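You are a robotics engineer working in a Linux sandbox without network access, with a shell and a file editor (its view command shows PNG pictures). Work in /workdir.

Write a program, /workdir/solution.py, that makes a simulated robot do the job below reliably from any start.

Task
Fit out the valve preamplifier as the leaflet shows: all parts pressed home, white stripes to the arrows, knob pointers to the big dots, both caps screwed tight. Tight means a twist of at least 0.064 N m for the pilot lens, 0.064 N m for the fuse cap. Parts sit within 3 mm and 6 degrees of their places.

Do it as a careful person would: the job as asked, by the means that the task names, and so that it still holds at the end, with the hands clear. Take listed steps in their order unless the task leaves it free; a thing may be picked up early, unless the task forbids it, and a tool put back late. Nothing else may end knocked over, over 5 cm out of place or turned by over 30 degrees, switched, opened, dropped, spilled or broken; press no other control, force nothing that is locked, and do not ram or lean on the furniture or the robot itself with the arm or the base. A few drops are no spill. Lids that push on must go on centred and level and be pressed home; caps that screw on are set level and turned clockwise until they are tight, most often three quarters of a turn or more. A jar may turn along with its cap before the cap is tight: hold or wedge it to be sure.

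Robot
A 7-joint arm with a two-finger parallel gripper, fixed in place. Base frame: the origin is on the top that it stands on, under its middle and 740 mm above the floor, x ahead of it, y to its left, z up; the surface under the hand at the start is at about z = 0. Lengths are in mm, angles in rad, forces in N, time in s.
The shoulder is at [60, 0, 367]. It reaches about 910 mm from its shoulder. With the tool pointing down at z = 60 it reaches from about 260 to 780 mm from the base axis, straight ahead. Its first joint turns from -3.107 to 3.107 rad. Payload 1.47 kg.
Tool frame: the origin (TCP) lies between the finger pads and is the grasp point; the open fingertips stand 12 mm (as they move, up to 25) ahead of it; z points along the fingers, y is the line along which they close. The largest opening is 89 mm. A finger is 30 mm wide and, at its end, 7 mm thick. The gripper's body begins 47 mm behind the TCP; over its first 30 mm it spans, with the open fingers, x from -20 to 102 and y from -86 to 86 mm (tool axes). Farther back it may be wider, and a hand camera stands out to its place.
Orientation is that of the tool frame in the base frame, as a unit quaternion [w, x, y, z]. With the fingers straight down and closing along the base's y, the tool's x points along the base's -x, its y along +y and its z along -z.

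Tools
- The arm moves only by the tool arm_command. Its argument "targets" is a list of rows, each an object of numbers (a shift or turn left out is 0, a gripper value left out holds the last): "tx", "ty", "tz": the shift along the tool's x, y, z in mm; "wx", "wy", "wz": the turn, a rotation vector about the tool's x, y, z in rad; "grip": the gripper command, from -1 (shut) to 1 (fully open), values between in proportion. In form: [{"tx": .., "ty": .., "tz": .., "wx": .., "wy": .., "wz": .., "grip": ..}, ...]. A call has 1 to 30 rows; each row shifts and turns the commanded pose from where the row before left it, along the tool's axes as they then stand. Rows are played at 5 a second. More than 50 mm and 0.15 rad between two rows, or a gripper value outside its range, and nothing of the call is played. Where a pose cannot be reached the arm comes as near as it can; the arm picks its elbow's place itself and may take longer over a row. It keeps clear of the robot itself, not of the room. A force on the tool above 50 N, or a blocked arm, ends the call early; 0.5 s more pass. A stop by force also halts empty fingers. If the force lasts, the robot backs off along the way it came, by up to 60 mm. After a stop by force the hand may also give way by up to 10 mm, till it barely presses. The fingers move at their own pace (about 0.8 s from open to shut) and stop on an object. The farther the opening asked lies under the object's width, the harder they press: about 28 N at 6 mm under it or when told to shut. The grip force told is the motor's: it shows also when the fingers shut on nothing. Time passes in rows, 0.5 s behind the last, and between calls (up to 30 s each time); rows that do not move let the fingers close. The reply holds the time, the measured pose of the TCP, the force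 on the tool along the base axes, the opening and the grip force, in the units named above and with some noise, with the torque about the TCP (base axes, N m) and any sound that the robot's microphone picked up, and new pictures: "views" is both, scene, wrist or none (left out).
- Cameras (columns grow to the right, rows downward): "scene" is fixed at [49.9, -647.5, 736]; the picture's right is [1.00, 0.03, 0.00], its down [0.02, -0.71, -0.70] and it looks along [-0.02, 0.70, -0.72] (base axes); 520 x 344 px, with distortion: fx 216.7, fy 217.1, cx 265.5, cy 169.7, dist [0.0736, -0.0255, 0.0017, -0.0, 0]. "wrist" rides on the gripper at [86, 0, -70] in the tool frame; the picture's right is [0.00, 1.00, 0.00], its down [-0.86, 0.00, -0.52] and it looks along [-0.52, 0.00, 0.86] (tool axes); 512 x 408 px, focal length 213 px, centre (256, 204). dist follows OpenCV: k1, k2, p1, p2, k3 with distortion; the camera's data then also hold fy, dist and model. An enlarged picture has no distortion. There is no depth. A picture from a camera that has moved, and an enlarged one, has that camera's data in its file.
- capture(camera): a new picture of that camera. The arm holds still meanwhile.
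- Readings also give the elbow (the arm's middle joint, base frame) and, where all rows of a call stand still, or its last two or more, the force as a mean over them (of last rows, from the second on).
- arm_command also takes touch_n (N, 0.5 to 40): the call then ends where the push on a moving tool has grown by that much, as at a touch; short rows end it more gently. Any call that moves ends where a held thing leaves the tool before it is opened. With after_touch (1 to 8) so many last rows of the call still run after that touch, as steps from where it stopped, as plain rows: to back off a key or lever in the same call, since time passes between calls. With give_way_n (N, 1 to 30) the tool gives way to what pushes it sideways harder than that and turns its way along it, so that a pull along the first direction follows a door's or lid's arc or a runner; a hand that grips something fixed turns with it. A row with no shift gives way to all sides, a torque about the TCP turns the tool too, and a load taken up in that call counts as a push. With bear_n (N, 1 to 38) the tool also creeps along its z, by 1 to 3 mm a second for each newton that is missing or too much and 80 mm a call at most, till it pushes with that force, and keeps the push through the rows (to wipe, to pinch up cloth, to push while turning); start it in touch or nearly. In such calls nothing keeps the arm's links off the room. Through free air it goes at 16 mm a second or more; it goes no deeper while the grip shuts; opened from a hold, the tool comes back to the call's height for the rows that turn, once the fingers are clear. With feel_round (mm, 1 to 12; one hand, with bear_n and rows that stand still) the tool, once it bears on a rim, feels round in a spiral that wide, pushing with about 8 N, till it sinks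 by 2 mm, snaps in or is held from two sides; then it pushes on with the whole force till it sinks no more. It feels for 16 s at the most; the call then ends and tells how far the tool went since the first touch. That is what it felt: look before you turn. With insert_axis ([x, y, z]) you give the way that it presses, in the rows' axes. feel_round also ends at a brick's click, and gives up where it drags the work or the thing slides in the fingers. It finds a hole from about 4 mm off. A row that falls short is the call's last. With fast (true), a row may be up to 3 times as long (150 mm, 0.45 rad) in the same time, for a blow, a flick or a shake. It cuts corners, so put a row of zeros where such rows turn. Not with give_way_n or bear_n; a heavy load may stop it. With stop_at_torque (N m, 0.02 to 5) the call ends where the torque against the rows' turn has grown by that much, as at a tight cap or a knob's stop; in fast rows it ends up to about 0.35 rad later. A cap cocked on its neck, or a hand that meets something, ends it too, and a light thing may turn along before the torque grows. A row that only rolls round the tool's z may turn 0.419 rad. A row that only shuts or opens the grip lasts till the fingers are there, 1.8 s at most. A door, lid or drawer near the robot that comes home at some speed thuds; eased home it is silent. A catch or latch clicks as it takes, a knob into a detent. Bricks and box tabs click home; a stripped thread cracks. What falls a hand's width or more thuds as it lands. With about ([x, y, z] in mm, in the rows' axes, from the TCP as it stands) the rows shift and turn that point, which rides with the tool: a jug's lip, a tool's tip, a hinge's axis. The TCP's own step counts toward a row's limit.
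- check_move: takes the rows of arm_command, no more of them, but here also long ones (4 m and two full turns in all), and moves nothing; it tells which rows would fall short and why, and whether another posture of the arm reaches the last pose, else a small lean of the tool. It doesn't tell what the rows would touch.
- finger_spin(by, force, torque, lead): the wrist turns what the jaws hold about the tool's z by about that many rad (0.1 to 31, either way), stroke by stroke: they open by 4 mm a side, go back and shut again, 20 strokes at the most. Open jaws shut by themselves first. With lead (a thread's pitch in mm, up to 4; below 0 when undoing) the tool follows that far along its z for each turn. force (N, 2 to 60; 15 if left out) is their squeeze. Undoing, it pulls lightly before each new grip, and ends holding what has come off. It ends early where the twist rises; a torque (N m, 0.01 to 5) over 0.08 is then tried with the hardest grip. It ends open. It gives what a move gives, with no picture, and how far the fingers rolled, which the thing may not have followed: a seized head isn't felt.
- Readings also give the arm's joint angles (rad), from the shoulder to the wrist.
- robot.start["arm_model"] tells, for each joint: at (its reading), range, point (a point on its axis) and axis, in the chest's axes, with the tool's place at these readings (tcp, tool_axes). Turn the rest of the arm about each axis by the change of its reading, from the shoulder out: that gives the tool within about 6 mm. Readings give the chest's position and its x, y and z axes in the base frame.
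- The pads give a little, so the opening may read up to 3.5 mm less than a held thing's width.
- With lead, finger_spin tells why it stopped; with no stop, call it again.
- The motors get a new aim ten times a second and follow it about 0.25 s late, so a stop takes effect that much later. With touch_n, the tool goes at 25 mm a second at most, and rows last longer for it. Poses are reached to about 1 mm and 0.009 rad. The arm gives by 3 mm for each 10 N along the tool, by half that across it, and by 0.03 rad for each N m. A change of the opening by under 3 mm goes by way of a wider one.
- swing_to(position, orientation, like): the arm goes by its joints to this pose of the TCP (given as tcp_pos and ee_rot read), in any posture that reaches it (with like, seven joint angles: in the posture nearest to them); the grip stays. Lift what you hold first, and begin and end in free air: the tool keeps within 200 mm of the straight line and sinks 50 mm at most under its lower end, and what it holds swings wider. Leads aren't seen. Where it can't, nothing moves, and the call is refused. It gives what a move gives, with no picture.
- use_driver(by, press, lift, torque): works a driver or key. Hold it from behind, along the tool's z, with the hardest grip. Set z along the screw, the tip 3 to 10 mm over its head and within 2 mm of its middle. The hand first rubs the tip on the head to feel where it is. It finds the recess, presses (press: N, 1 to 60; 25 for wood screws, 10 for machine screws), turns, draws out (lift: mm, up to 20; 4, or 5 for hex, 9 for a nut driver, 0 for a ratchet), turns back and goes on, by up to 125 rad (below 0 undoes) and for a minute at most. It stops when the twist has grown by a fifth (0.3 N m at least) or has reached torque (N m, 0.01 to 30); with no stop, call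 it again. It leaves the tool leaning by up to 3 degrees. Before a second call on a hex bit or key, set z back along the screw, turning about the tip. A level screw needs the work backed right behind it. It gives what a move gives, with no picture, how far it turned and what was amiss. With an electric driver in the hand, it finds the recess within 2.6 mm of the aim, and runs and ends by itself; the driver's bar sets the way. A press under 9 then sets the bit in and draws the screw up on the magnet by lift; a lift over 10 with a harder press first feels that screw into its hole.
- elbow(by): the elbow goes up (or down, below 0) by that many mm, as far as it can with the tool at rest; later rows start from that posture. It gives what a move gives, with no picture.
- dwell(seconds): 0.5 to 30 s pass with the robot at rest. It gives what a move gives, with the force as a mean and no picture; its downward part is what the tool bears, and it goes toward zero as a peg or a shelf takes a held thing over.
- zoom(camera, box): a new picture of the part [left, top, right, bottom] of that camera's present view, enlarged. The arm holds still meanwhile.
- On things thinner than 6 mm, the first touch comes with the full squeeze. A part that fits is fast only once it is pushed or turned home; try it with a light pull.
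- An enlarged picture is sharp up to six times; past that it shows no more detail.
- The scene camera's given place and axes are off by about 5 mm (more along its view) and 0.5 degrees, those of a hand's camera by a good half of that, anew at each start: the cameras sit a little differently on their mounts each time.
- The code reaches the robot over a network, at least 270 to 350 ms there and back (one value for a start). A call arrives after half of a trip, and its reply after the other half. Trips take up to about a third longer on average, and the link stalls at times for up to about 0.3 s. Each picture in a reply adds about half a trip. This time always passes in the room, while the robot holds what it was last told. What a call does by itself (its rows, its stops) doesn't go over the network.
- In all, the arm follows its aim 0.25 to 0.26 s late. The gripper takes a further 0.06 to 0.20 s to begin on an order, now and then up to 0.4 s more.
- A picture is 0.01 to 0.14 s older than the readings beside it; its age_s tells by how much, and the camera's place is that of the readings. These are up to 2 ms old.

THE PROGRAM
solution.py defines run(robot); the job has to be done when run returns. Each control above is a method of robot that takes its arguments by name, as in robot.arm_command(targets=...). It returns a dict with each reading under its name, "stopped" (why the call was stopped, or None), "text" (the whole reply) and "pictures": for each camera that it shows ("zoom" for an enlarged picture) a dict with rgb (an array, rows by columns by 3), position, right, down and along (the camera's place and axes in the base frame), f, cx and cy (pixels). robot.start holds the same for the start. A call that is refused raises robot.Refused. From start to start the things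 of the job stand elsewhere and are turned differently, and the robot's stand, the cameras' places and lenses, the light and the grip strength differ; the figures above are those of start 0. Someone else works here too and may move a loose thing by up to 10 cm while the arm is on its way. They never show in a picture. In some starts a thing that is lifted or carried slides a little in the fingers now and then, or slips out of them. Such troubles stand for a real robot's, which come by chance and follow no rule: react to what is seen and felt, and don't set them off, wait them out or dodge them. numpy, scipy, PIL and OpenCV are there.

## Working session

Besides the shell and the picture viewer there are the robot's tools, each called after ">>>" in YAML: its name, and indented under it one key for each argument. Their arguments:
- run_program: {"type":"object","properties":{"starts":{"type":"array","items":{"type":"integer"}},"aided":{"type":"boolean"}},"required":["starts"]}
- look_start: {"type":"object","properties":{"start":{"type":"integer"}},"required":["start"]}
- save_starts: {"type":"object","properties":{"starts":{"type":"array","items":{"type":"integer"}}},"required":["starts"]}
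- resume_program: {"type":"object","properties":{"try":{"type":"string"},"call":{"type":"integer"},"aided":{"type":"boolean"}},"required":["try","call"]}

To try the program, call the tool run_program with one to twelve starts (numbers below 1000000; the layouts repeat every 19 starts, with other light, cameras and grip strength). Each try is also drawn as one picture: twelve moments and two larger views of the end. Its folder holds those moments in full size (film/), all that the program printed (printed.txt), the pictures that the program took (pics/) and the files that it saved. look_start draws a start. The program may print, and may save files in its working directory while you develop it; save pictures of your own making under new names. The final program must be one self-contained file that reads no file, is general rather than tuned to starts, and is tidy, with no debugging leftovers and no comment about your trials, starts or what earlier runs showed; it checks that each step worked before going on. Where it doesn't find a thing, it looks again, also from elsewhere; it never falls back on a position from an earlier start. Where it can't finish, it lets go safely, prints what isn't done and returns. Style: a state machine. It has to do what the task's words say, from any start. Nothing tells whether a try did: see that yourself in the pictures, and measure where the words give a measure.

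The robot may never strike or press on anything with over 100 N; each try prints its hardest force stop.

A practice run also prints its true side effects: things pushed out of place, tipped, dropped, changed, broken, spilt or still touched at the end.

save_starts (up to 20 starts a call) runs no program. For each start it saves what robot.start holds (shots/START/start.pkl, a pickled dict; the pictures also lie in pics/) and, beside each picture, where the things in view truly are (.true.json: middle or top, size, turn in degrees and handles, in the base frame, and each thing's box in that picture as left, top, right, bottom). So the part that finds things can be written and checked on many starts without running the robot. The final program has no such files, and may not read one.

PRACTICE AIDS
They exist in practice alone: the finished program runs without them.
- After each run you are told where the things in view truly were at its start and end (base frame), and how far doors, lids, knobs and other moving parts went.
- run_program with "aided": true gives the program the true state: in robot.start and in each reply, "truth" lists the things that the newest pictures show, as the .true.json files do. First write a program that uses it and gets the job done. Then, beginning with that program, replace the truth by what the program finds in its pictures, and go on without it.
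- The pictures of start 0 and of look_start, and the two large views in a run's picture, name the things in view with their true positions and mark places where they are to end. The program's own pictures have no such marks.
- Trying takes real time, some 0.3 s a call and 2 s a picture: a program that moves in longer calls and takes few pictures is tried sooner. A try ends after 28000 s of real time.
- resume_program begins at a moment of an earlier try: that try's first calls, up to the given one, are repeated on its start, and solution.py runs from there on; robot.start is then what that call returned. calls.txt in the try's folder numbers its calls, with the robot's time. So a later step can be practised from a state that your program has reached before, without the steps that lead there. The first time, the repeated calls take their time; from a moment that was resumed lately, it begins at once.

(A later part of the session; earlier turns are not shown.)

```bash
cd /workdir && cat src/00_head.py src/10_arm.py src/15_solids.py
```

```text
"""Fits out the valve preamplifier in the order of its leaflet.

Lengths are in mm, angles in rad, forces in N; places are in the base frame
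unless a name says otherwise.
"""
from collections import Counter
from copy import copy
from dataclasses import dataclass, replace
from enum import Enum, auto
from functools import cached_property, lru_cache
from itertools import product

import cv2
import numpy as np
from scipy import ndimage
from scipy.spatial.transform import Rotation

cv2.setNumThreads(1)

# ------------------------------------------------------------------ geometry

X, Y, Z = np.eye(3)
DEG = np.pi / 180


def vec(*values):
    return np.array(values, float)


def norm(v):
    return np.linalg.norm(v, axis=-1)


def unit(v):
    return v / np.maximum(norm(v), 1e-9)[..., None]


def dot(a, b):
    return np.sum(a * b, -1)


def square_to(way, v):
    """What is left of v without its part along this unit vector."""
    return v - way * dot(v, way)[..., None]


def wrap(angle):
    return (angle + np.pi) % (2 * np.pi) - np.pi


def turn(rotvec):
    return Rotation.from_rotvec(np.reshape(rotvec, (-1, 3))).as_matrix().reshape(np.shape(rotvec) + (3,))


def rotvec_of(matrix):
    return Rotation.from_matrix(matrix).as_rotvec()


def heading_of(v):
    return np.arctan2(v[..., 1], v[..., 0])


def level(heading):
    """The level unit vector with this heading."""
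    return np.stack([np.cos(heading), np.sin(heading), 0 * heading], -1)


def angle_between(a, b):
    return np.arccos(np.clip(dot(unit(a), unit(b)), -1, 1))


def axes_from(z, x):
    """Axes whose z is given and whose x is as near as can be to the one given."""
    z = unit(z)
    x = square_to(z, x)
    x = unit(x if norm(x) > 1e-6 else np.cross(z, Y if abs(z[1]) < 0.9 else X))
    return np.column_stack([x, np.cross(z, x), z])


class Pose:
    """A place p and axes R."""

    def __init__(self, p=(0, 0, 0), R=None):
        self.p = np.array(p, float)
        self.R = np.eye(3) if R is None else np.array(R, float)

    def __matmul__(self, other):
        return Pose(self.p + self.R @ other.p, self.R @ other.R)

    def inverse(self):
        return Pose(-self.R.T @ self.p, self.R.T)

    def out(self, points):
        return np.asarray(points) @ self.R.T + self.p

    def into(self, points):
        return (np.asarray(points) - self.p) @ self.R

    def shifted(self, by):
        return Pose(self.p + by, self.R)

    def nudged(self, step):
        """Shifted by step[:3] and turned in place by the rotation vector step[3:]."""
        return Pose(self.p + step[:3], turn(step[3:]) @ self.R)

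    def blend(self, other, share):
        return self.nudged(share * np.r_[other.p - self.p, rotvec_of(other.R @ self.R.T)])

    def gap(self, other):
        return norm(other.p - self.p), norm(rotvec_of(other.R @ self.R.T))


def upright(p, heading=0.0):
    return Pose(p, turn(Z * heading))


# ----------------------------------------------------------------------- arm

SHOULDER = vec(60, 0, 367)
UPPER_ARM, FOREARM = 297.7, 351.2
FULL_OPENING = 88.8
LENS_PLACE = vec(86, 0, -70)
LENS_AXES = np.array([[0, 1, 0], [-0.8564, 0, -0.5164], [-0.5164, 0, 0.8564]]).T
STRAIGHT_DOWN = np.diag([-1.0, 1, -1])


def bearing(p):
    return heading_of(p - SHOULDER)


def stretch(p):
    return norm((p - SHOULDER)[..., :2])


def wrist_axes(side, roll, lean):
    """Tool axes from a bearing, and a roll and a lean counted from it. At roll 0 the camera looks outward."""
    return turn(np.multiply.outer(side, Z)) @ turn(lean) @ turn(np.multiply.outer(roll, Z)) @ STRAIGHT_DOWN


def wrist_parts(p, R):
    """The roll and the lean of these tool axes at this place."""
    axes = turn(np.multiply.outer(-bearing(p), Z)) @ R
    lean = unit(np.cross(-Z, axes[..., 2])) * angle_between(-Z, axes[..., 2])[..., None]
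    return heading_of(-(turn(-lean) @ axes)[..., 0]) % (2 * np.pi), lean


def joint_room(p, R):
    """The room left to stretch the arm and to fold it, from its base, and to roll, lean and bend its wrist; 1 is ample."""
    tool, back = R[..., 2], -R[..., 0]
    flange = p - 247 * tool - SHOULDER
    offset = outward = unit(square_to(tool, level(heading_of(flange))))
    for _ in range(3):
        wrist = flange - 76 * offset
        span = norm(wrist) + 1e-6
        drop = np.arccos(np.clip((span ** 2 + FOREARM ** 2 - UPPER_ARM ** 2) / (2 * span * FOREARM), -1, 1))
        pitch = np.arcsin(wrist[..., 2] / span) - drop - 12.7 * DEG
        forearm = np.cos(pitch)[..., None] * level(heading_of(wrist)) + np.sin(pitch)[..., None] * Z
        bend = dot(forearm, outward)
        offset = unit(square_to(tool, forearm) + outward * np.maximum(0.5 - bend, 0)[..., None])
    roll, lean = wrist_parts(p, R)
    roll = roll + wrap(np.arctan2(dot(np.cross(back, offset), tool), dot(back, offset)) - roll)
    folded = 135 + 500 * np.clip(0.1 - bend, 0, 0.32)
    return np.stack([(UPPER_ARM + FOREARM - 3 - span) / 50, (span - folded) / 50, (norm(flange[..., :2]) - 170) / 50,
                     (np.pi - np.abs(roll - np.pi) - 0.35) / 0.6, (1.25 - norm(lean)) / 0.9, np.maximum(bend + 0.6, 0.3)])


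def strain(p, R):
    """How awkward these poses are for the arm: from 0, to infinite where it cannot take them."""
    room = joint_room(p, R)
    return np.where(room.min(0) > 0, np.sum((1 - np.minimum(room, 1)) ** 2, 0), np.inf)


def arc(start, goal):
    """Poses along a swing round the base on which the wrist keeps off its end stop."""
    def spread(pose):
        roll, lean = wrist_parts(pose.p, pose.R)
        return np.r_[stretch(pose.p), bearing(pose.p), pose.p[2], roll, lean]

    first, last = spread(start), spread(goal)
    change = np.abs(last - first)
    way = np.hypot(norm(change[[0, 2]]), change[1] * max(first[0], last[0]))
    count = int(max(way / 46, (abs(last[1] + last[3] - first[1] - first[3]) + norm(change[4:])) / 0.14)) + 1
    return [Pose(SHOULDER * vec(1, 1, 0) + radius * level(side) + z * Z, wrist_axes(side, roll, lean))
            for radius, side, z, roll, *lean in np.linspace(first, last, count + 1)[1:]]


class Arm:
    """Moves the tool. Every move is counted from the measured pose, so that errors do not add up."""

    def __init__(self, robot):
        self.robot = robot
        self.reply = robot.start
        self.news = ""

    @property
    def pose(self):
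        w, x, y, z = self.reply["ee_rot"]
        return Pose(self.reply["tcp_pos"], Rotation.from_quat([x, y, z, w]).as_matrix())

    @property
    def force(self):
        return np.array(self.reply["ft_force"], float)

    @property
    def width(self):
        return float(self.reply["width"])

    def call(self, control, **arguments):
        self.reply = getattr(self.robot, control)(**arguments)
        self.news += self.reply["text"]
        return not self.reply["stopped"] and "out of reach" not in self.reply["text"]

    def rows(self, poses, step=48.0, roll=0.148):
        """The rows that lead in straight legs through these poses."""
        rows, at = [], self.pose
        for goal in poses:
            shift, angle = at.gap(goal)
            count = max(int(np.ceil(max(shift / step, angle / roll))), 1)
            for here in [at.blend(goal, (k + 1) / count) for k in range(count)]:
                move = at.inverse() @ here
                rows.append(dict(zip(("tx", "ty", "tz", "wx", "wy", "wz"), map(float, np.r_[move.p, rotvec_of(move.R)]))))
                at = here
        return rows

    def follow(self, poses, step=48.0, opening=None, **options):
        """Goes through these poses; tells whether nothing stopped it."""
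        rows = self.rows(poses, step)
        if opening is not None:
            rows[0].update(self.grip_row(opening))
        return all(self.call("arm_command", targets=rows[first:first + 30], **options) for first in range(0, len(rows), 30))

    def shift(self, by, step=48.0, **options):
        return self.follow([self.pose.shifted(by)], step, **options)

    def close_in(self, goal, way, stations, step=8.0, **options):
        """Nears a pose from along this way, halting at these distances to put its course right."""
        return all(self.follow([goal.shifted(way * distance)], step, **options) for distance in stations)

    def ease_off(self):
        """Takes back the push that the arm's springiness holds."""
        if norm(self.force) > 3:
            self.shift(self.force * vec(0.15, 0.15, 0.25))

    @staticmethod
    def grip_row(opening):
        return {"grip": float(np.clip(2 * opening / FULL_OPENING - 1, -1, 1))}

    def grip(self, opening):
        self.call("arm_command", targets=[self.grip_row(opening)])

    def can_follow(self, *legs):
        """Asks the robot whether it can go through these lists of poses, one after the other."""
        some = [leg[k] for leg in legs for k in np.unique(np.linspace(len(leg) - 1, 0, 28 // len(legs)).round().astype(int))]
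        try:
            return "every row is in reach" in self.robot.check_move(targets=self.rows(some, 4000.0, 3.2))["text"]
        except self.robot.Refused:
            return len(legs) > 1 and self.can_follow(*legs[:-1])


# -------------------------------------------------------------------- solids

class Box:
    def __init__(self, low, high, pose=Pose()):
        self.half = np.abs(np.subtract(high, low)) / 2
        self.pose = pose @ Pose(np.add(low, high) / 2)
        self.bound = norm(self.half)

    def distance(self, points):
        over = np.abs(self.pose.into(points)) - self.half
        return norm(np.maximum(over, 0)) + np.minimum(over.max(-1), 0)

    def entry(self, eye, rays):
        """How many times its length each ray from the eye goes before it enters; infinite where it misses."""
        start, ways = self.pose.into(eye), np.moveaxis(rays @ self.pose.R, -1, 0) + 1e-9
        return first_inside([((-half - at) / way, (half - at) / way) for half, at, way in zip(self.half, start, ways)])

    def skin(self, spacing):
        """Points all over its faces."""
        lines = [np.linspace(-h, h, int(np.ceil(2 * h / spacing)) + 1) for h in self.half]
        grid = np.stack(np.meshgrid(*lines), -1).reshape(-1, 3)
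        return self.pose.out(grid[np.any(np.abs(grid) > self.half - 1e-6, -1)])


class Cylinder:
    def __init__(self, radius, low, high, pose=Pose()):
        self.radius, self.half = radius, (high - low) / 2
        self.pose = pose @ Pose(Z * (low + high) / 2)
        self.bound = np.hypot(radius, self.half)

    def distance(self, points):
        local = self.pose.into(points)
        out, up = np.hypot(local[..., 0], local[..., 1]) - self.radius, np.abs(local[..., 2]) - self.half
        return np.hypot(np.maximum(out, 0), np.maximum(up, 0)) + np.minimum(np.maximum(out, up), 0)

    def entry(self, eye, rays):
        (x, y, z), (dx, dy, dz) = self.pose.into(eye), np.moveaxis(rays @ self.pose.R, -1, 0) + 1e-9
        flat = dx * dx + dy * dy
        nearest = -(x * dx + y * dy) / flat
        half = np.sqrt(np.maximum(nearest ** 2 - (x * x + y * y - (self.radius - 0.3) ** 2) / flat, 0))
        return first_inside([(nearest - half, nearest + half), ((-self.half - z) / dz, (self.half - z) / dz)])

    def skin(self, spacing):
        around = level(np.linspace(0, 2 * np.pi, int(2 * np.pi * self.radius / spacing) + 4, endpoint=False))
        heights = np.linspace(-self.half, self.half, int(2 * self.half / spacing) + 2)
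        return self.pose.out((self.radius * around + heights[:, None, None] * Z).reshape(-1, 3))


def first_inside(spans):
    first = np.max([np.minimum(*span) for span in spans], 0)
    return np.where((first > 0) & (first < np.min([np.maximum(*span) for span in spans], 0)), first, np.inf)


def first_entry(eye, rays, solids):
    return np.min([solid.entry(eye, rays) for solid in solids] + [np.full(rays.shape[:-1], np.inf)], 0)


def hidden(points, eye, solids):
    return first_entry(eye, points - eye, solids) < 0.996


def fingertip(opening):
    """How far the fingertips stand ahead of the TCP."""
    return np.sqrt(55 ** 2 - (opening / 2 - 9) ** 2) - 29.9


def finger_solids(opening):
    tip, gap = fingertip(opening), opening / 2
    pieces = [(16, 0, 7, 0, 39), (8, 7, 14, 8, 45), (14, 0, 18, 39, 56), (12, 0, 32, 52, 70), (7, 15, 48, 61, 92)]
    return [Box((-wide, side * (gap + inner), tip - back), (wide, side * (gap + outer), tip - front))
            for wide, inner, outer, front, back in pieces for side in (-1, 1)]


PALM = Box((-26, -50, -80), (26, 50, -44))
CAMERA_BODY = Box((-15, -15, -15), (15, 15, 15), Pose((90, 0, -78), LENS_AXES))
HAND_BODY = [PALM, CAMERA_BODY, Box((-36, -53, -150), (36, 53, -80)), Box((-59, -20, -120), (-33, 20, -75)),
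             Box((34, -8, -126), (80, 8, -84)), Cylinder(58, -300, -150)]


@lru_cache(None)
def hand_points(*openings):
    """Points all over the hand, with the fingers at each of these openings."""
    fingers = [solid.skin(8 if k < 4 else 15) for opening in openings for k, solid in enumerate(finger_solids(opening))]
    return np.concatenate(fingers + [solid.skin(15 if solid.bound < 70 else 26) for solid in HAND_BODY])


class Relief:
    """How high things stand on a square of the bench, with several margins round them and up to headroom above."""

    def __init__(self, solids, middle, half, cell, margins, headroom=np.inf):
        self.corner, self.cell, self.margins = np.float32([middle[0] - half, middle[1] - half]), cell, margins
        self.count = int(2 * half / cell)
        heights = np.zeros((self.count, self.count), np.float32)
        for skin in sorted((solid.skin(999 if isinstance(solid, Box) else 8) for solid in solids), key=lambda skin: skin[:, 2].max()):
            corners = np.round(16 * ((skin[:, :2] - self.corner) / cell - 0.5)).astype(np.int32)
            cv2.fillConvexPoly(heights, cv2.convexHull(corners), float(skin[:, 2].max()), shift=4)
        discs = [cv2.getStructuringElement(cv2.MORPH_ELLIPSE, (2 * int(margin / cell) + 1,) * 2) for margin in margins]
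        self.layers = [(cv2.dilate(heights, disc) + min(margin, headroom)).ravel() for disc, margin in zip(discs, margins)]

    def cells(self, x, y):
        column, row = (np.clip((along - corner) / self.cell, 0, self.count - 1).astype(np.int32) for along, corner in zip((x, y), self.corner))
        return row * self.count + column

    def height(self, points):
        return self.layers[0][self.cells(points[..., 0], points[..., 1])]

    def clearance(self, points, p, R):
        """For each pose, the widest margin that all these points of the tool keep; 0 where they keep none."""
        found = np.zeros(len(p))
        for some in np.array_split(np.arange(len(p)), len(p) // 200 + 1):
            x, y, z = (np.float32(R[some]) @ np.float32(points.T) + np.float32(p[some, :, None])).transpose(1, 0, 2)
            cells = self.cells(x, y)
            for layer, margin in zip(self.layers, self.margins):
                found[some[np.all(z > layer[cells], 1)]] = margin
        return found
```

```bash
cd /workdir && cat src/20_vision.py src/25_fixtures.py
```

```text
# ------------------------------------------------------------------ pictures

# Each paint's tint and its spread: red and blue against green, and brightness, all as logarithms.
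PAINTS = {
    "black": ((0.08, -0.04, -1.3), (0.14, 0.15, 0.75)), "smoke": ((0.09, 0.08, -0.2), (0.08, 0.09, 0.7)),
    "gloss": ((0.12, 0.06, -0.1), (0.11, 0.12, 1.0)), "steel": ((0.02, 0.16, 0.7), (0.12, 0.12, 0.6)),
    "red": ((1.15, -0.15, -0.7), (0.45, 0.22, 1.0)), "pink": ((0.6, 0.06, 0.2), (0.55, 0.16, 0.8)),
    "brown": ((0.47, -0.29, -0.65), (0.16, 0.17, 0.6)), "brass": ((0.16, -0.68, -0.9), (0.12, 0.27, 0.7)),
    "green": ((-0.52, -0.33, -0.3), (0.24, 0.2, 1.0)), "blue": ((-0.27, 0.55, -0.2), (0.22, 0.2, 1.0)),
    "cream": ((0.04, 0.04, 0.6), (0.13, 0.16, 0.5)), "mirror": ((0.05, -0.08, -0.4), (0.2, 0.2, 0.9)),
    "ebony": ((0.14, -0.06, -1.0), (0.18, 0.2, 0.9)), "wood": ((0.25, -0.3, 0.6), (0.2, 0.22, 0.6)),
}


class Lens:
    """How the wrist camera really sits on its mount, and the tint that it gives the bench."""

    def __init__(self):
        self.error = np.zeros(6)
        self.bench_tint = vec(-0.05, -0.25)

    def pose(self, step=0.0):
        error = self.error + step
        return Pose(error[:3], turn(error[3:]))


def pick(image, pixels):
    """The image's values at these pixel places."""
    flat = np.clip(pixels.reshape(-1, 2), -9, 30000).astype(np.float32)
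    count = len(flat)
    flat = np.concatenate([flat, np.zeros((1024 - count % 1024, 2), np.float32)]).reshape(-1, 1024, 2)
    values = cv2.remap(image, flat, None, cv2.INTER_LINEAR, borderMode=cv2.BORDER_REPLICATE)
    return values.reshape((-1,) + image.shape[2:])[:count].reshape(pixels.shape[:-1] + image.shape[2:])


def blurred(image, sigma):
    return cv2.GaussianBlur(image, (0, 0), sigma)


class Picture:
    """One picture of the wrist camera."""

    def __init__(self, data, lens, opening):
        self.rgb = np.ascontiguousarray(data["rgb"])
        self.lens = lens
        axes = np.column_stack([data["right"], data["down"], data["along"]])
        self.told = Pose(data["position"], Rotation.from_matrix(axes).as_matrix())
        self.f = float(data["f"])
        self.middle = vec(data["cx"], data["cy"]) - 0.5
        self.size = vec(*self.rgb.shape[1::-1])
        self.opening = opening

    def reduced(self, point, scale):
        """A copy with at most so many pixels to the mm at this point."""
        share, copied = min(scale / self.scale(point), 1.0), copy(self)
        copied.rgb = cv2.resize(self.rgb, None, fx=share, fy=share, interpolation=cv2.INTER_AREA)
        copied.f, copied.middle, copied.size = self.f * share, (self.middle + 0.5) * share - 0.5, vec(*copied.rgb.shape[1::-1])
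        return copied

    @property
    def camera(self):
        return self.told @ self.lens.pose()

    @property
    def matrix(self):
        """Takes a way from the camera to its pixel, in homogeneous form."""
        return np.array([[self.f, 0, self.middle[0]], [0, self.f, self.middle[1]], [0, 0, 1]]) @ self.camera.R.T

    def flatten(self, local):
        return self.f * local[..., :2] / np.maximum(local[..., 2:], 1e-3) + self.middle

    def project(self, points):
        return self.flatten(self.camera.into(points))

    def normals(self, points, tangents):
        """Where these edge points show, and the edges' normals in the picture."""
        pixels = self.project(points)
        along = unit(self.project(points + 0.05 * tangents) - pixels)
        return pixels, along[..., ::-1] * vec(1, -1)

    def scale(self, points):
        """Pixels to the mm at these points."""
        return self.f / np.maximum(self.camera.into(points)[..., 2], 1.0)

    def inside(self, pixels, margin=1.0):
        return np.all((pixels >= margin) & (pixels <= self.size - 1 - margin), -1)

    def free(self):
        """1 where the hand leaves the view free, 0 where it does not and along the border."""
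        mask = np.zeros(self.rgb.shape[:2], np.float32)
        mask[2:-2, 2:-2] = 1
        camera = Pose(LENS_PLACE, LENS_AXES) @ self.lens.pose()
        for solid in finger_solids(self.opening) + [PALM]:
            corners = camera.into(solid.skin(999))
            corners = np.clip(self.flatten(corners[corners[:, 2] > 5]), -9999, 9999)
            cv2.fillConvexPoly(mask, cv2.convexHull(np.round(corners).astype(np.int32)), 0)
        return mask

    def tones(self, blur=0.8):
        """The picture on a scale on which a step counts alike in light and in shade."""
        return blurred(np.log(self.rgb.astype(np.float32) + 12), blur)

    def edges(self, spread):
        """Sharp edges as vectors of twice their normal's angle, spread over so many pixels."""
        tones = self.tones()
        tones -= blurred(tones, 4)
        dx, dy = (cv2.Sobel(tones, cv2.CV_32F, *order, scale=1 / 8) for order in ((1, 0), (0, 1)))
        thin = cv2.Canny((1000 * dx).astype(np.int16), (1000 * dy).astype(np.int16), 8, 14, L2gradient=True) > 0
        xx, xy, yy = (cv2.transform(product, np.ones((1, 3))) for product in (dx * dx, dx * dy, dy * dy))
        weight = thin * self.free() / (xx + yy + 0.04 ** 2)
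        field = blurred(cv2.merge([(xx - yy) * weight, 2 * xy * weight]), spread) * np.float32(2.5 * spread)
        return field / np.maximum(np.hypot(field[..., :1], field[..., 1:]), 1)

    def tints(self):
        """Red and blue against green, counted from the bench's tint, and brightness against the surroundings."""
        red, green, blue = cv2.split(blurred(np.log(self.rgb.astype(np.float32) + 4), 0.7))
        light = (red + green + blue) / 3
        around = cv2.medianBlur(cv2.resize(40 * light, (64, 51), interpolation=cv2.INTER_AREA).astype(np.uint8), 21)
        around = cv2.resize(around.astype(np.float32) / 40, light.shape[::-1])
        bench_red, bench_blue = self.lens.bench_tint.astype(np.float32)
        return cv2.merge([red - green - bench_red, blue - green - bench_blue, light - around])


def likeness(tints, paint):
    tint, width = np.float32(PAINTS[paint])
    return np.exp(-0.5 * cv2.transform(((tints - tint) / width) ** 2, np.ones((1, 3))))


def strangeness(tints):
    """Near 1 where a tint is not that of the bench, lit or in shade."""
    red, blue, light = cv2.split(tints)
    off = (red / np.where(red < 0, 0.12, 0.06)) ** 2 + (blue / 0.07) ** 2 + (np.maximum(np.abs(light) - 0.8, 0) / 0.3) ** 2
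    return (1 - np.exp(-0.5 * off)).astype(np.float32)


def nearest_edges(tones, pixels, normals, reach):
    """How far along its normal each pixel place is from a strong edge, and that edge's strength."""
    steps = np.arange(-np.ceil(reach) - 1, np.ceil(reach) + 1.01, 0.5)
    along = normals[:, ::-1] * vec(-1, 1)
    line = pixels[:, None] + steps[None, :, None] * normals[:, None]
    profile = sum(pick(tones, line + k * along[:, None]) for k in (-1.5, 0, 1.5)) / 3
    slope = norm(profile[:, 2:] - profile[:, :-2])
    steps = steps[1:-1]
    before, here, after = slope[:, :-2], slope[:, 1:-1], slope[:, 2:]
    peaks = np.where((here >= before) & (here > after), here, 0)
    best = np.argmax(np.sqrt(np.minimum(peaks, 0.25)) * np.exp(-0.5 * (1.5 * steps[1:-1] / reach) ** 2), 1)
    rows = np.arange(len(pixels))
    a, b, c = before[rows, best], here[rows, best], after[rows, best]
    offsets = steps[1:-1][best] + 0.25 * np.clip((a - c) / np.minimum(a - 2 * b + c, -1e-6), -1, 1)
    return offsets, peaks[rows, best]


def fit(edges_of, pose, pictures, slack, reaches, screens=(), calibrate=False):
    """Lays a model's edges on those in the pictures.

    edges_of(eye) gives points and tangents in the model's frame; slack tells how far each of the six
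    parts of the pose may be off; reaches, how many mm to search in each round. It gives the pose and
    the share of the edges that met one in a picture. With calibrate, the camera's mount is fitted too.
    """
    start, lens = pose, pictures[0].lens
    slack = np.r_[slack, (8, 8, 8, 0.01, 0.01, 0.01) if calibrate else np.zeros(6)] + 1e-7
    views = [(picture, picture.tones(), picture.free()) for picture in pictures]
    share = 0.0
    for reach in reaches:
        slopes, misses, weights, widths = [], [], [], []
        for picture, tones, free in views:
            camera = picture.camera
            points, tangents = edges_of(pose.into(camera.p))
            points, tangents = pose.out(points), tangents @ pose.R.T
            pixels, normals = picture.normals(points, tangents)
            seen = (pick(free, pixels) > 0.99) & ~hidden(points, camera.p, screens)
            if seen.sum() < 6:
                continue
            points, pixels, normals = points[seen], pixels[seen], normals[seen]
            scale = np.median(picture.scale(points))
            width = max(reach * scale, 2.0)
            offsets, strengths = nearest_edges(tones, pixels, normals, width)
            local = camera.into(points)
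            pull = np.c_[normals, -np.sum(normals * local[:, :2], 1) / local[:, 2]] * picture.f / local[:, 2:]
            push = pull @ camera.R.T
            slopes.append(np.c_[push, np.cross(points - pose.p, push), -pull, -np.cross(local, pull)])
            misses.append(offsets)
            weights.append(strengths ** 2 / (strengths ** 2 + 0.05 ** 2) / (0.5 + (0.3 * scale) ** 2))
            widths.append(np.c_[np.full(len(offsets), width), strengths])
        if not slopes:
            return pose, 0.0
        slopes, misses, weights, widths = map(np.concatenate, (slopes, misses, weights, widths))
        drift = np.r_[pose.p - start.p, rotvec_of(pose.R @ start.R.T), lens.error if calibrate else np.zeros(6)]
        step = np.zeros(12)
        for _ in range(5):
            trust = 0.1 * weights / (1 + (3 * (misses - slopes @ step) / widths[:, 0]) ** 2) ** 2
            step = np.linalg.solve(slopes.T @ (trust[:, None] * slopes) + np.diag(slack ** -2.0),
                                   slopes.T @ (trust * misses) - drift / slack ** 2)
        pose = pose.nudged(step[:6])
        lens.error = lens.error + step[6:] * calibrate
        share = np.mean((np.abs(misses - slopes @ step) < widths[:, 0] / 2) & (widths[:, 1] > 0.04))
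    return pose, share


# ------------------------------------------------------------------ fixtures

def circle(x, y, z, radius, spacing=3.0):
    """Marks along a level circle. A mark is a point and the tangent there."""
    angles = np.linspace(0, 2 * np.pi, max(int(2 * np.pi * radius / spacing), 10), endpoint=False)
    return np.c_[vec(x, y, z) + radius * level(angles), level(angles + np.pi / 2)]


def polyline(corners, spacing=5.0):
    corners = np.array(corners, float)
    sides = [(np.linspace(a, b, int(norm(b - a) / spacing) + 2)[1:-1], unit(b - a)) for a, b in zip(corners, corners[1:])]
    return np.concatenate([np.c_[points, way + 0 * points] for points, way in sides])


def rectangle(half_x, half_y, z, spacing=5.0):
    return polyline([(sx * half_x, sy * half_y, z) for sx, sy in ((1, 1), (-1, 1), (-1, -1), (1, -1), (1, 1))], spacing)


def marks_of(marks):
    return lambda eye: (marks[:, :3], marks[:, 3:])


DECK, SOCKET_TOP = 55.0, 69.5
SOCKETS = [(-128, 69), (-60, 69), (8, 69), (-128, 5), (-64, 5), (0, 5), (64, 5), (128, 5)]
SHAFTS = [(-81, -67), (-27, -67), (27, -67), (81, -67)]
LAMP, FUSE_HOLDER = (-135, -67), (135, -67)
CHASSIS_MARKS = np.concatenate(
    [circle(x, y, z, radius) for x, y in SOCKETS for z, radius in ((SOCKET_TOP, 17.4), (SOCKET_TOP, 4.2), (DECK, 24.45))]
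    + [circle(x, y, DECK, 13.4) for x, y in SHAFTS])
CHASSIS_OUTLINE = rectangle(165, 100, DECK)

RACK_TOP = 20.0
RACK_HOLES = [(60.0 * i, 68.3 * j) for i in (-1, 0, 1) for j in (-1, 0, 1)]
RACK_MARKS = np.concatenate([circle(x, y, RACK_TOP, 11.2) for x, y in RACK_HOLES] + [rectangle(87, 98, RACK_TOP)])
STAND_TOP = 12.0
STAND_MARKS = rectangle(50, 18, STAND_TOP, 3.0)

LEAFLET_SLOPE = 60.5 * DEG
LEAFLET_MARKS = polyline([(-211, 113, 202), (-211, 0, 2), (211, 0, 2), (211, 113, 202)], 8.0)
ROBOT_SOLIDS = [Box((-137, -134, 0), (140, 218, 104)), Cylinder(75, 0, 480), Cylinder(52, 0, 900, Pose((-95, 160, 0)))]


def chassis_solids(pose):
    def post(place, radius, top):
        return Cylinder(radius, DECK, top, pose @ Pose((*place, 0)))

    return ([Box((-165, -100, 0), (165, 100, DECK), pose), Box((62, 36, DECK), (162, 98, 111), pose),
             post(LAMP, 9, 69), post(FUSE_HOLDER, 8, 75)]
            + [post(place, 17.4, SOCKET_TOP) for place in SOCKETS] + [post(place, 3, 70) for place in SHAFTS])


def leaflet_solids(pose):
    """The leaflet, its stand and the wall behind them."""
    cuts, sloping = (-3, 12, 30, 55, 85, 120, 160, 205, 255, 310), pose @ Pose(R=turn(X * LEAFLET_SLOPE))
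    return ([Box((-219, low, -8), (219, high, 3), sloping) for low, high in zip(cuts, cuts[1:])]
            + [Box((-213, 60, 0), (213, 200, 100), pose), Box((-213, 115, 0), (213, 200, 200), pose),
               Box((-2000, 195, 0), (2000, 400, 1500), pose)])


class Chart:
    """A square of the bench seen from above, in cells."""

    def __init__(self, middle, half, cell):
        self.cell = cell
        self.corner = vec(middle[0] - half, middle[1] - half, 0)
        line = np.arange(0, 2 * half, cell)
        self.points = self.corner + np.stack(np.meshgrid(line, line, [0]), -1)[:, :, 0]

    def warp(self, picture, image, z):
        """The image as it falls on the plane at this height."""
        camera = picture.camera
        mapping = picture.matrix @ np.column_stack([X * self.cell, Y * self.cell, self.corner + Z * z - camera.p])
        return cv2.warpPerspective(image, mapping, self.points.shape[:2], flags=cv2.INTER_LINEAR | cv2.WARP_INVERSE_MAP)

    def at(self, layer, points):
        return pick(layer.astype(np.float32), (points - self.corner)[..., :2] / self.cell)

    def mean(self, pictures, image_of, z):
        """What the pictures show on the plane at this height; 0 where none shows it."""
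        total = count = np.float32(0.01)
        for picture in pictures:
            seen = self.warp(picture, picture.free(), z)
            if seen.any():
                total, count = total + seen * self.warp(picture, image_of(picture), z), count + seen
        return (total - 0.01) / count + np.zeros(self.points.shape[:2], np.float32)

    def edges(self, pictures, z):
        """The edges on the plane at this height, as most of the pictures show them."""
        total, count = np.zeros(self.points.shape[:2], complex), np.full(self.points.shape[:2], 0.7)
        for picture in pictures:
            seen = self.warp(picture, picture.free(), z) > 0.99
            if not seen.any():
                continue
            points, camera = self.points[seen] + Z * z, picture.camera
            spread = max(0.9 * self.cell * np.median(picture.scale(points)), 1.0)
            found = self.warp(picture, picture.edges(spread), z)[seen] @ np.array([1, 1j])
            normal, local = np.exp(0.5j * np.angle(found)), camera.into(points)
            across = np.c_[normal.real, normal.imag, -(normal.real * local[:, 0] + normal.imag * local[:, 1]) / local[:, 2]]
            total[seen] += np.abs(found) * np.exp(2j * heading_of(across @ camera.R.T))
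            count[seen] += 1
        return total / count

    def edge_terms(self, pictures, marks):
        return [(marks[marks[:, 2] == z], self.edges(pictures, z)) for z in np.unique(marks[:, 2])]

    def best_match(self, terms, headings, allowed=1.0):
        """Where marks agree best with their layers, of edges or of plain values: the pose, and a score of up to 1."""
        marks = np.concatenate([some for some, _ in terms])
        half = int(norm(marks[:, :2]).max() / self.cell) + 1
        best = (None, -1.0)
        for heading in headings:
            score = 0
            for some, layer in terms:
                column, row = np.round(upright(0 * Z, heading).out(some[:, :3])[:, :2] / self.cell).astype(int).T + half
                angles = 2 * (heading_of(some[:, 3:]) + heading)
                channels = [(layer.real, -np.cos(angles)), (layer.imag, -np.sin(angles))] if np.iscomplexobj(layer) else [(layer, 1)]
                for values, weights in channels:
                    stencil = np.zeros((2 * half + 1, 2 * half + 1), np.float32)
                    np.add.at(stencil, (row, column), weights / len(marks))
                    score = score + cv2.filter2D(values.astype(np.float32), -1, stencil, borderType=cv2.BORDER_CONSTANT)
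            score = score * allowed
            place = np.unravel_index(np.argmax(score), score.shape)
            best = max(best, (upright(self.points[place], heading), score[place]), key=lambda found: found[1])
        return best


ON_BENCH = vec(15, 15, 0, 0, 0, 0.2)


def showing(pictures, points, share=0.25):
    return [picture for picture in pictures if picture.inside(picture.project(points)).mean() > share]


def settle(marks, pose, pictures, reaches, screens=(), calibrate=False):
    """Fits the marks of something that stands on the bench."""
    pictures = showing(pictures, pose.out(marks[:, :3]), 0.1)
    return fit(marks_of(marks), pose, pictures, ON_BENCH, reaches, screens, calibrate) if pictures else (pose, 0.0)


@dataclass(eq=False)
class Fixture:
    """The chassis or one of the two wooden blocks: the valve rack and the fuse stand."""
    marks: np.ndarray
    build: callable
    pose: Pose

    @property
    def solids(self):
        return self.build(self.pose)

    def refit(self, pictures, reaches=(3, 1.5, 0.8), screens=(), calibrate=False):
        """Tells whether the pictures show it at about its place, and then sets that place right."""
        pose, share = settle(self.marks, self.pose, pictures, reaches, self.solids + list(screens), calibrate)
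        if share > 0.5:
            self.pose = pose
        return share > 0.5


def find_chassis(pictures, chart, screens=(), calibrate=False):
    terms = chart.edge_terms(pictures, np.concatenate([CHASSIS_MARKS, CHASSIS_OUTLINE]))
    pose, _ = chart.best_match(terms, np.arange(0, 360, 4) * DEG)
    for reaches in ((10, 9, 7), (7, 5, 4)):
        pose, _ = settle(CHASSIS_MARKS, pose, pictures, reaches, chassis_solids(pose), calibrate)
    chassis = Fixture(CHASSIS_MARKS, chassis_solids, pose)
    return chassis if chassis.refit(pictures, (3, 2, 1.5, 1), screens, calibrate) else None


def measure_bench_tint(pictures, chassis):
    """Sets the bench's tint to the commonest one round the chassis."""
    points = chassis.out(np.concatenate([rectangle(165 + out, 100 + out, 0) for out in (40, 80, 120, 160)])[:, :3])
    tints = np.concatenate([pick(picture.tints(), picture.project(points))[picture.inside(picture.project(points))]
                            for picture in showing(pictures, points, 0.1)])[:, :2]
    tint = np.median(tints, 0)
    for width in (0.2, 0.1, 0.1):
        tint = np.average(tints, 0, np.exp(-0.5 * (norm(tints - tint) / width) ** 2))
    pictures[0].lens.bench_tint = pictures[0].lens.bench_tint + tint


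def find_leaflet(pictures, chart, bare, elsewhere):
    """The leaflet, by its foot: paper behind, the bare bench in front and at both ends."""
    paper = chart.mean(pictures, lambda picture: np.clip((picture.rgb.min(-1) - np.float32(80)) / 60, 0, 1), 0)
    terms = [(polyline([(-205, 12, 0), (205, 12, 0), (150, 70, 0), (-150, 70, 0)]), paper * (1 - bare) * elsewhere),
             (polyline([(-235, 15, 0), (-222, -10, 0), (222, -10, 0), (235, 15, 0)]), bare)]
    pose, score = chart.best_match(terms, np.arange(0, 360, 3) * DEG)
    fits = [settle(LEAFLET_MARKS, pose @ Pose(X * slide), pictures, (12, 6, 2)) for slide in range(-54, 55, 18)]
    return max(fits, key=lambda found: found[1])[0] if score > 0.45 else None


def find_block(marks, pictures, chart, allowed, screens):
    top, (half_x, half_y) = marks[0, 2], marks[:, :2].max(0)
    wood = chart.mean(pictures, lambda picture: likeness(picture.tints(), "wood"), top)
    terms = chart.edge_terms(pictures, marks) + [(rectangle(half_x - 7, half_y - 7, top), wood),
                                                 (rectangle(half_x + 9, half_y + 9, top, 10.0), 1 - wood)]
    pose, score = chart.best_match(terms, np.arange(0, 180, 4) * DEG, allowed)
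    return Fixture(marks, lambda at: [Box((-half_x, -half_y, 0), (half_x, half_y, top), at)],
                   settle(marks, pose, pictures, (6, 4, 2, 1.5), screens)[0]) if score > 0.42 else None
```

```bash
cd /workdir && cat src/30_parts.py src/35_finding.py
```

```text
# --------------------------------------------------------------------- parts

class Shape:
    """A body of revolution round z, with its foot at z = 0.

    outline lists (radius, height) from foot to top, creases the sharp rings, paints the stretches of
    surface (from, to, paint). waists are where the fingers may hold it (radius, from, to); mark is the
    course of its white line (from, to, width); core is what blocks the view where the outline is glass.
    """

    def __init__(self, outline, creases, paints, waists, mark=None, core=None):
        self.outline = np.array(outline, float)
        self.creases, self.paints, self.waists, self.mark = creases, paints, waists, mark
        self.radius, self.height = self.outline.max(0)
        self.has_pins = outline[0][1] > 0
        radii, heights = np.array(core or outline, float).T
        self.core = heights + 1e-4 * np.arange(len(heights)), radii
        self.stencils = {}

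    def skin(self):
        """Points all over it."""
        outline = np.r_[[(0, 0), (9.7, 1), (9.7, 13.5)], self.outline[1:]] if self.has_pins else self.outline
        rings = np.concatenate([np.linspace(a, b, int(norm(b - a) / 4) + 2) for a, b in zip(outline, outline[1:])])
        return (rings[:, :1, None] * level(np.arange(12) * np.pi / 6) + rings[:, 1:, None] * Z).reshape(-1, 3)

    def visible(self, points, eye):
        path = points[:, None] + np.geomspace(0.7, 110, 24)[:, None] * unit(eye - points)[:, None]
        return np.all(norm(path[..., :2]) > np.interp(path[..., 2], *self.core, left=0, right=0) - 0.35, 1)

    def edges(self, eye, spacing=1.6):
        """Points and tangents of the edges that show from this place."""
        off, side = norm(eye[:2]) + 1e-6, heading_of(eye)
        starts, ends = self.outline[:-1], self.outline[1:]
        normals = unit(ends - starts)[:, ::-1] * vec(1, -1)
        found = []

        def facing(normal, radius, height, angles):
            return normal[0] * (off * np.cos(angles) - radius) + normal[1] * (eye[2] - height) > 0

        def ring(radius, height, keep=None):
            angles = np.linspace(-np.pi, np.pi, int(2 * np.pi * radius / spacing) + 4, endpoint=False)
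            angles = side + (angles if keep is None else angles[keep(angles)])
            found.append(np.c_[radius * level(angles) + height * Z, level(angles + np.pi / 2)])

        for (radius, height), end, normal in zip(starts, ends, normals):
            cosine = (radius * normal[0] - normal[1] * (eye[2] - height)) / (normal[0] * off + 1e-9)
            if abs(cosine) < 1:
                count = int(norm(end - (radius, height)) / spacing * off / norm(eye - height * Z)) + 1
                line = (radius, height) + np.outer((np.arange(count) + 0.5) / count, end - (radius, height))
                for way in level(side + np.arccos(cosine) * vec(-1, 1)):
                    tangent = -normal[1] * way + normal[0] * Z
                    found.append(np.c_[np.outer(line[:, 0], way) + np.outer(line[:, 1], Z), np.tile(tangent, (count, 1))])
        for (radius, height), below, above in zip(starts[1:], normals, normals[1:]):
            if (radius, height) not in self.creases:
                ring(radius, height, lambda a: facing(below, radius, height, a) != facing(above, radius, height, a))
        for radius, height in self.creases:
            ring(radius, height)
        found = np.concatenate(found)
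        found = found[self.visible(found[:, :3], eye)]
        return found[:, :3], found[:, 3:]

    def patches(self, eye, count):
        """For each paint, points on it that face this place; none where it does not show."""
        shares, angles = (np.arange(160) * 0.618) % 1, np.linspace(0, 2 * np.pi, 160)
        found = []
        for start, end, _ in self.paints:
            way = np.subtract(end, start)
            radius, height = (start + np.outer(0.15 + 0.7 * shares, way)).T
            points = radius[:, None] * level(angles) + height[:, None] * Z
            normals = unit(way[1] * level(angles) - way[0] * Z)
            points = points[(np.sum(normals * unit(eye - points), 1) > 0.3) & self.visible(points, eye)]
            found.append(points[np.linspace(0, len(points) - 1, count).astype(int)] if len(points) > 12 else None)
        return found

    def halo(self, eye, count):
        """Points that show a little outside its outline."""
        rings = np.concatenate([circle(0, 0, height, radius + 0.1)[:, :3] for radius, height in self.outline])
        frame = Pose(Z * self.height / 2, axes_from(eye - Z * self.height / 2, Z))
        local, distance = frame.into(rings), norm(eye - frame.p)
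        flat = local * (distance / (distance - local[:, 2:])) * vec(1, 1, 0)
        ways = level(np.linspace(0, 2 * np.pi, count, endpoint=False))
        return frame.out(flat[np.argmax(ways @ flat.T, 1)] + 5 * ways)

    def stencil(self, slant, distance, count):
        """Edges, halo and paints in fixed numbers, as seen from this angle to the axis; and which paints show."""
        key = slant, distance, count
        if key not in self.stencils:
            eye = self.height / 2 * Z + distance * vec(np.sin(slant), 0, np.cos(slant))
            points, tangents = self.edges(eye)
            some = np.linspace(0, len(points) - 1, count).astype(int)
            patches = self.patches(eye, count // 6)
            shown = [k for k, patch in enumerate(patches) if patch is not None]
            points = np.concatenate([points[some] + 0.3 * tangents[some], points[some], self.halo(eye, count // 6)]
                                    + [patches[k] for k in shown])
            self.stencils[key] = np.c_[points, np.ones(len(points))].T.astype(np.float32), shown
        return self.stencils[key]


def valve(base, glass, micas, colour):
    foot, top = [(0, 13.5), (base, 13.5), (base, 34)], glass[-1][1]
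    straight = [height for radius, height in glass if radius == max(glass)[0]]
    return Shape(foot + glass, foot[1:] + [(11.3, height) for height in micas],
                 [((base, 13.5), (base, 34), colour), ((11, micas[0]), (11, micas[1]), "smoke"), ((11.3, top - 8), (2, top - 2), "smoke")],
                 [(max(glass)[0], *straight), (base, 13.5, 34)], ((base, 15), (base, 32.5), 4.2), foot + [(11, 34), (11, top - 8), (0, top - 2)])


def transformer(colour):
    return Shape([(0, 13.5), (16, 13.5), (16, 25), (17.4, 25), (17.4, 68.8), (16.2, 70), (0, 70)],
                 [(16, 13.5), (17.4, 25), (17, 69.6)],
                 [((17.4, 25), (17.4, 69), colour), ((16, 70), (0, 70), colour), ((16, 13.5), (16, 25), "black")],
                 [(17.4, 25, 68)], ((17.4, 28), (17.4, 66), 4.2))


def knob(colour, top):
    return Shape([(0, 0), (14.4, 0), (14.4, 1.2), (11, 2.8), (10.6, 19.5), (9.8, 20.3), (0, 20.3)],
                 [(14.4, 1.2), (10.2, 20)],
                 [((14.4, 1.3), (11, 2.9), colour), ((11, 3), (10.6, 19.5), colour), ((9.8, 20.3), (0, 20.3), top)],
                 [(11, 4, 19.5)], ((9.2, 20.3), (3.5, 20.3), 2.0))


SHAPES = {
    "power valve": valve(16, [(15, 34), (18.4, 41), (18.4, 93), (13.5, 102), (7, 105.3), (0, 106)], (41.5, 90), "ebony"),
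    "rectifier": valve(15.8, [(14, 34), (14, 83), (12.2, 88), (7, 92), (0, 93)], (41, 77), "red"),
    "pre valve": valve(15.8, [(14, 34), (14, 67), (12.2, 72), (7, 76), (0, 77)], (40.6, 61), "brown"),
    "shield": Shape([(0, 0), (19.7, 0), (19.7, 84.5), (17.7, 86.3), (0, 86.3)], [(19.7, 0), (17.7, 86.3), (7.9, 86.3)],
                    [((19.7, 0), (19.7, 84), "mirror"), ((17.7, 86.3), (7.9, 86.3), "steel"), ((7.9, 86.3), (0, 86.3), "smoke")],
                    [(19.7, 20, 84)]),
    "input transformer": transformer("green"),
    "output transformer": transformer("blue"),
    "black knob": knob("black", "gloss"),
    "red knob": knob("red", "pink"),
    "bulb": Shape([(0, 0), (4.5, 0), (4.5, 13.5), (5.5, 19), (5.5, 23), (3.6, 26.8), (0, 28)], [(4.5, 0), (4.5, 13.5)],
                  [((4.5, 0), (4.5, 13.5), "brass"), ((5.3, 24), (1.5, 28.4), "cream")], [(5.5, 18, 24)]),
    "fuse": Shape([(0, 0), (3, 0), (3, 32), (0, 32)], [(3, 0), (3, 26), (3, 32)],
                  [((3, 12), (3, 32), "mirror"), ((3, 32), (0, 32), "cream")], [(3, 14, 32)]),
    "lens": Shape([(0, 0), (12.6, 0), (12.6, 17.5), (12.2, 17.5), (12.2, 24), (10, 28.3), (5.5, 31.2), (0, 32)],
                  [(12.6, 0), (12.4, 17.5)],
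                  [((12.6, 0), (12.6, 17), "mirror"), ((12.2, 18), (12.2, 24), "red"), ((11, 27.8), (3, 32.8), "red")], [(12.4, 2, 24)]),
    "fuse cap": Shape([(0, 0), (11.6, 0), (11.6, 22.8), (10.4, 24), (0, 24)], [(11.6, 0), (10.4, 24)],
                      [((11.6, 0), (11.6, 22), "black"), ((10.4, 24), (0, 24), "gloss")], [(11.5, 2, 23)]),
}


# ------------------------------------------------------------- finding parts

TINT_LOW, TINT_STEP, TINT_COUNT = vec(-1.2, -1.5, -2.8), vec(0.025, 0.025, 0.2), (140, 110, 22)


@lru_cache(None)
def paint_table():
    """For each tint: how like each paint it is, and last, how like the bench or the blocks."""
    tints = np.float32(TINT_LOW + TINT_STEP * np.indices(TINT_COUNT).reshape(3, -1, 1).transpose(1, 2, 0))
    strange = strangeness(tints)
    layers = [likeness(tints, paint) * (1 if paint == "mirror" else strange) for paint in PAINTS]
    return np.array([(127 * layer[:, 0]).astype(np.int8) for layer in layers + [np.maximum(1 - strange, likeness(tints, "wood"))]])


class Clues:
    """A picture's edges and tints, in a form against which many guesses are scored quickly."""

    def __init__(self, picture, screens):
        self.picture = picture
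        columns, rows = np.meshgrid(*(np.linspace(0, size - 1, int(size) // 3) for size in picture.size))
        depths = first_entry(picture.camera.p, np.stack([columns, rows, 1 + 0 * rows], -1) @ np.linalg.inv(picture.matrix).T, screens)
        depths = cv2.resize(np.minimum(depths + 4, 9999).astype(np.int16), picture.size.astype(int), interpolation=cv2.INTER_NEAREST)
        free, steps = picture.free(), np.round((picture.tints() - TINT_LOW) / TINT_STEP).astype(np.int32)
        self.tints = np.ravel_multi_index(cv2.split(steps), TINT_COUNT, "clip").astype(np.int32).ravel()
        self.cosine, self.sine = ((127 * layer).astype(np.int8).ravel() for layer in cv2.split(picture.edges(1.7)))
        self.depths = (depths * free).astype(np.int16).ravel()

    def foreign(self):
        """Near 1 where the picture shows neither the bench nor a block."""
        return 1 - paint_table()[-1][self.tints].reshape(self.picture.rgb.shape[:2]) / np.float32(127)

    def tally(self, shape, feet, axes, count, totals):
        """Adds for each guess how well its edges, its halo and each of its paints agree, and how much of each shows."""
        picture, camera, middles = self.picture, self.picture.camera, feet + axes * shape.height / 2
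        chosen = np.flatnonzero(picture.inside(picture.project(middles), -10))
        if not len(chosen):
            return
        sights = camera.p - middles[chosen]
        views = 100 * np.round(angle_between(sights, axes[chosen]) / 0.12) + np.round(np.log(norm(sights)) / 0.5)
        lens = np.array([[1, 0, 0.5], [0, 1, 0.5], [0, 0, 1]]) @ picture.matrix
        across = unit(np.cross(axes[chosen], sights))
        frames = np.float32(np.stack([np.cross(across, axes[chosen]), across, axes[chosen], feet[chosen] - camera.p]) @ lens.T)
        width, height = picture.size.astype(np.int32)
        for view in np.unique(views):
            stencil, shown = shape.stencil(0.12 * (view // 100), np.exp(0.5 * (view % 100)), count)
            layers = np.repeat([-1] + [list(PAINTS).index(shape.paints[k][2]) for k in shown], count // 6)
            starts = np.r_[0, count + np.arange(len(shown) + 1) * (count // 6)]
            sizes, group = np.diff(starts, append=count + len(layers)), np.flatnonzero(views == view)
            for some in np.array_split(group, len(group) // 1500 + 1):
                u, v, depth = frames[:, some].T @ stencil
                u, v = u / depth, v / depth
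                du, dv = u[:, :count] - u[:, count:2 * count], v[:, :count] - v[:, count:2 * count]
                index = np.clip(v[:, count:], 0, height - 1).astype(np.int32) * width + np.clip(u[:, count:], 0, width - 1).astype(np.int32)
                rim, seen = index[:, :count], np.float32(depth[:, count:] < self.depths[index])
                agree = (self.cosine[rim] * (dv * dv - du * du) - self.sine[rim] * (2 * du * dv)) / (du * du + dv * dv + 1e-9)
                values = np.c_[agree, paint_table()[layers, self.tints[index[:, count:]]]] * seen / 127
                sums = np.add.reduceat(np.stack([values, seen], 1), starts, 2) / sizes
                totals[np.ix_(chosen[some], (0, 1), [0, 1] + [k + 2 for k in shown])] += sums * sums[:, 1:, :1]


def agreements(shape, feet, axes, clues, count=36):
    totals = np.zeros((len(feet), 2, 2 + len(shape.paints)), np.float32)
    for one in clues:
        one.tally(shape, feet, axes, count, totals)
    return np.maximum(totals[:, 0], 0) / (totals[:, 1] + 1e-3), totals[:, 1] / (totals[:, 1] + 0.25)


def merits(shape, feet, axes, clues, count=36):
    """How well the pictures bear out these guesses, from 0 to 1."""
    values, seen = agreements(shape, feet, axes, clues, count)
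    paints = np.exp((np.sum(seen[:, 2:] * np.log(values[:, 2:] + 0.03), 1) - 0.2) / (seen[:, 2:].sum(1) + 0.1))
    return seen[:, 0] * values[:, 0] * (0.6 + 0.4 * values[:, 1]) * paints ** 0.5


@dataclass(eq=False)
class Part:
    """A part; where it has a stripe or a pointer and that was seen, its x axis points to it."""
    kind: str
    pose: Pose
    merit: float = 0.0
    marked: bool = False
    sure: bool = False
    fallen: bool = False
    moves: int = 0

    @property
    def shape(self):
        return SHAPES[self.kind]

    @property
    def axis(self):
        return self.pose.R[:, 2]

    @property
    def middle(self):
        return self.pose.out(Z * self.shape.height / 2)

    @property
    def stands(self):
        return self.axis[2] > 0.99

    @property
    def solid(self):
        return Cylinder(self.shape.radius, 0, self.shape.height, self.pose)

    def enters(self, other):
        spine = self.pose.out(np.outer(np.linspace(*self.shape.outline[[0, -1], 1] + vec(3, -3), 9), Z))
        return np.sort(other.solid.distance(spine))[1] < 0.3 * self.shape.radius

    def clashes(self, other):
        return norm(self.pose.p - other.pose.p) < 220 and (self.enters(other) or other.enters(self))


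def polish(part, clues, steps):
    """Moves a guess uphill. One that does not stand may also lean and rise."""
    shape, middle, axis = part.shape, part.middle, part.axis
    sways = [0.0] if abs(axis[2]) > 0.999 else [-1.0, 0, 1]
    moves = np.array(list(product([-1.0, 0, 1], [-1.0, 0, 1], sways, sways, sways)))
    for step in steps:
        axes = unit(axis + moves[:, 3:] @ axes_from(axis, Z)[:, :2].T * 2 * step / shape.height)
        middles = middle + step * moves[:, :3]
        scores = merits(shape, middles - axes * shape.height / 2, axes, clues, 72)
        middle, axis = middles[scores.argmax()], axes[scores.argmax()]
    return Part(part.kind, Pose(middle - axis * shape.height / 2, axes_from(axis, X)), scores.max())


def best_guesses(kind, feet, axes, clues, count):
    """The best of many guesses, each at a place of its own."""
    shape = SHAPES[kind]
    scores, middles, found = merits(shape, feet, axes, clues), feet + axes * shape.height / 2, []
    while len(found) < count and len(scores) and scores.max() > 0.03:
        best = scores.argmax()
        found.append(polish(Part(kind, Pose(feet[best], axes_from(axes[best], X))), clues, (1.5, 1.5, 0.75)))
        scores[(norm(middles - middles[best]) < 0.8 * shape.radius + 6) & (axes @ axes[best] > 0.5)] = 0
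    return found


def refine(part, pictures, screens, reaches=(2.5, 1.5, 0.8, 0.5)):
    """Fits a part to close pictures; gives it anew, and the share of its edges that were met."""
    slack = vec(4, 4, 0.3, 0.003, 0.003, 0) if abs(part.axis[2]) > 0.999 else vec(4, 4, 3, 0.1, 0.1, 0.1)
    pose, share = fit(part.shape.edges, part.pose, pictures, slack, reaches, screens)
    return replace(part, pose=pose), share


def mark_evidence(part, picture, screens, angles):
    """For each angle round a part: how much a picture shows a white line there, and how well it could."""
    start, end, width = part.shape.mark
    radius, height = np.linspace(start, end, 12).T
    ways = level(angles[:, None, None] + np.outer(width / radius, (-0.85, -0.25, 0, 0.25, 0.85)))
    points = part.pose.out(radius[:, None, None] * ways + height[:, None, None] * Z)
    across, up = unit(np.subtract(end, start))
    normals, eye = (up * level(angles) - across * Z) @ part.pose.R.T, picture.camera.p
    pixels = picture.project(points)
    white = pick(picture.tones(max(0.1 * width * picture.scale(part.middle), 0.5)).min(-1), pixels)
    shown = (pick(picture.free(), pixels).min(-1) > 0.99) & ~hidden(points[:, :, 2], eye, screens)
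    contrast = np.where(shown, white[..., 1:4].min(-1) - np.maximum(white[..., 0], white[..., 4]), np.nan)
    contrast = np.take_along_axis(np.sort(contrast, 1), (0.3 * shown.sum(1)).astype(int)[:, None], 1)[:, 0]
    facing = np.sum(normals * unit(eye - points[:, 6, 2]), -1)
    dazzled = np.clip((5.55 - np.median(white[..., [0, 4]], (1, 2))) / 0.4, 0.1, 1)
    return np.nan_to_num(contrast), np.clip((facing - 0.2) / 0.4, 0, 1) * (shown.mean(1) > 0.6) * dazzled


def find_mark(part, pictures, screens):
    """The angle round a part's axis of its stripe or pointer, and how clearly that shows."""
    angles = np.arange(360) * DEG
    contrasts, weights = np.array([mark_evidence(part, picture, screens, angles) for picture in pictures]).transpose(1, 0, 2)
    score = np.sum(weights * np.sqrt(np.clip(contrasts, 0, 1)), 0) / (weights.sum(0) + 0.3)
    score = ndimage.uniform_filter1d(score, 3, mode="wrap")
    near = (score.argmax() + np.arange(-12, 13)) % 360
    return np.angle(np.sum(np.maximum(score[near] - 0.4 * score.max(), 0) * np.exp(1j * angles[near]))), score.max()
```

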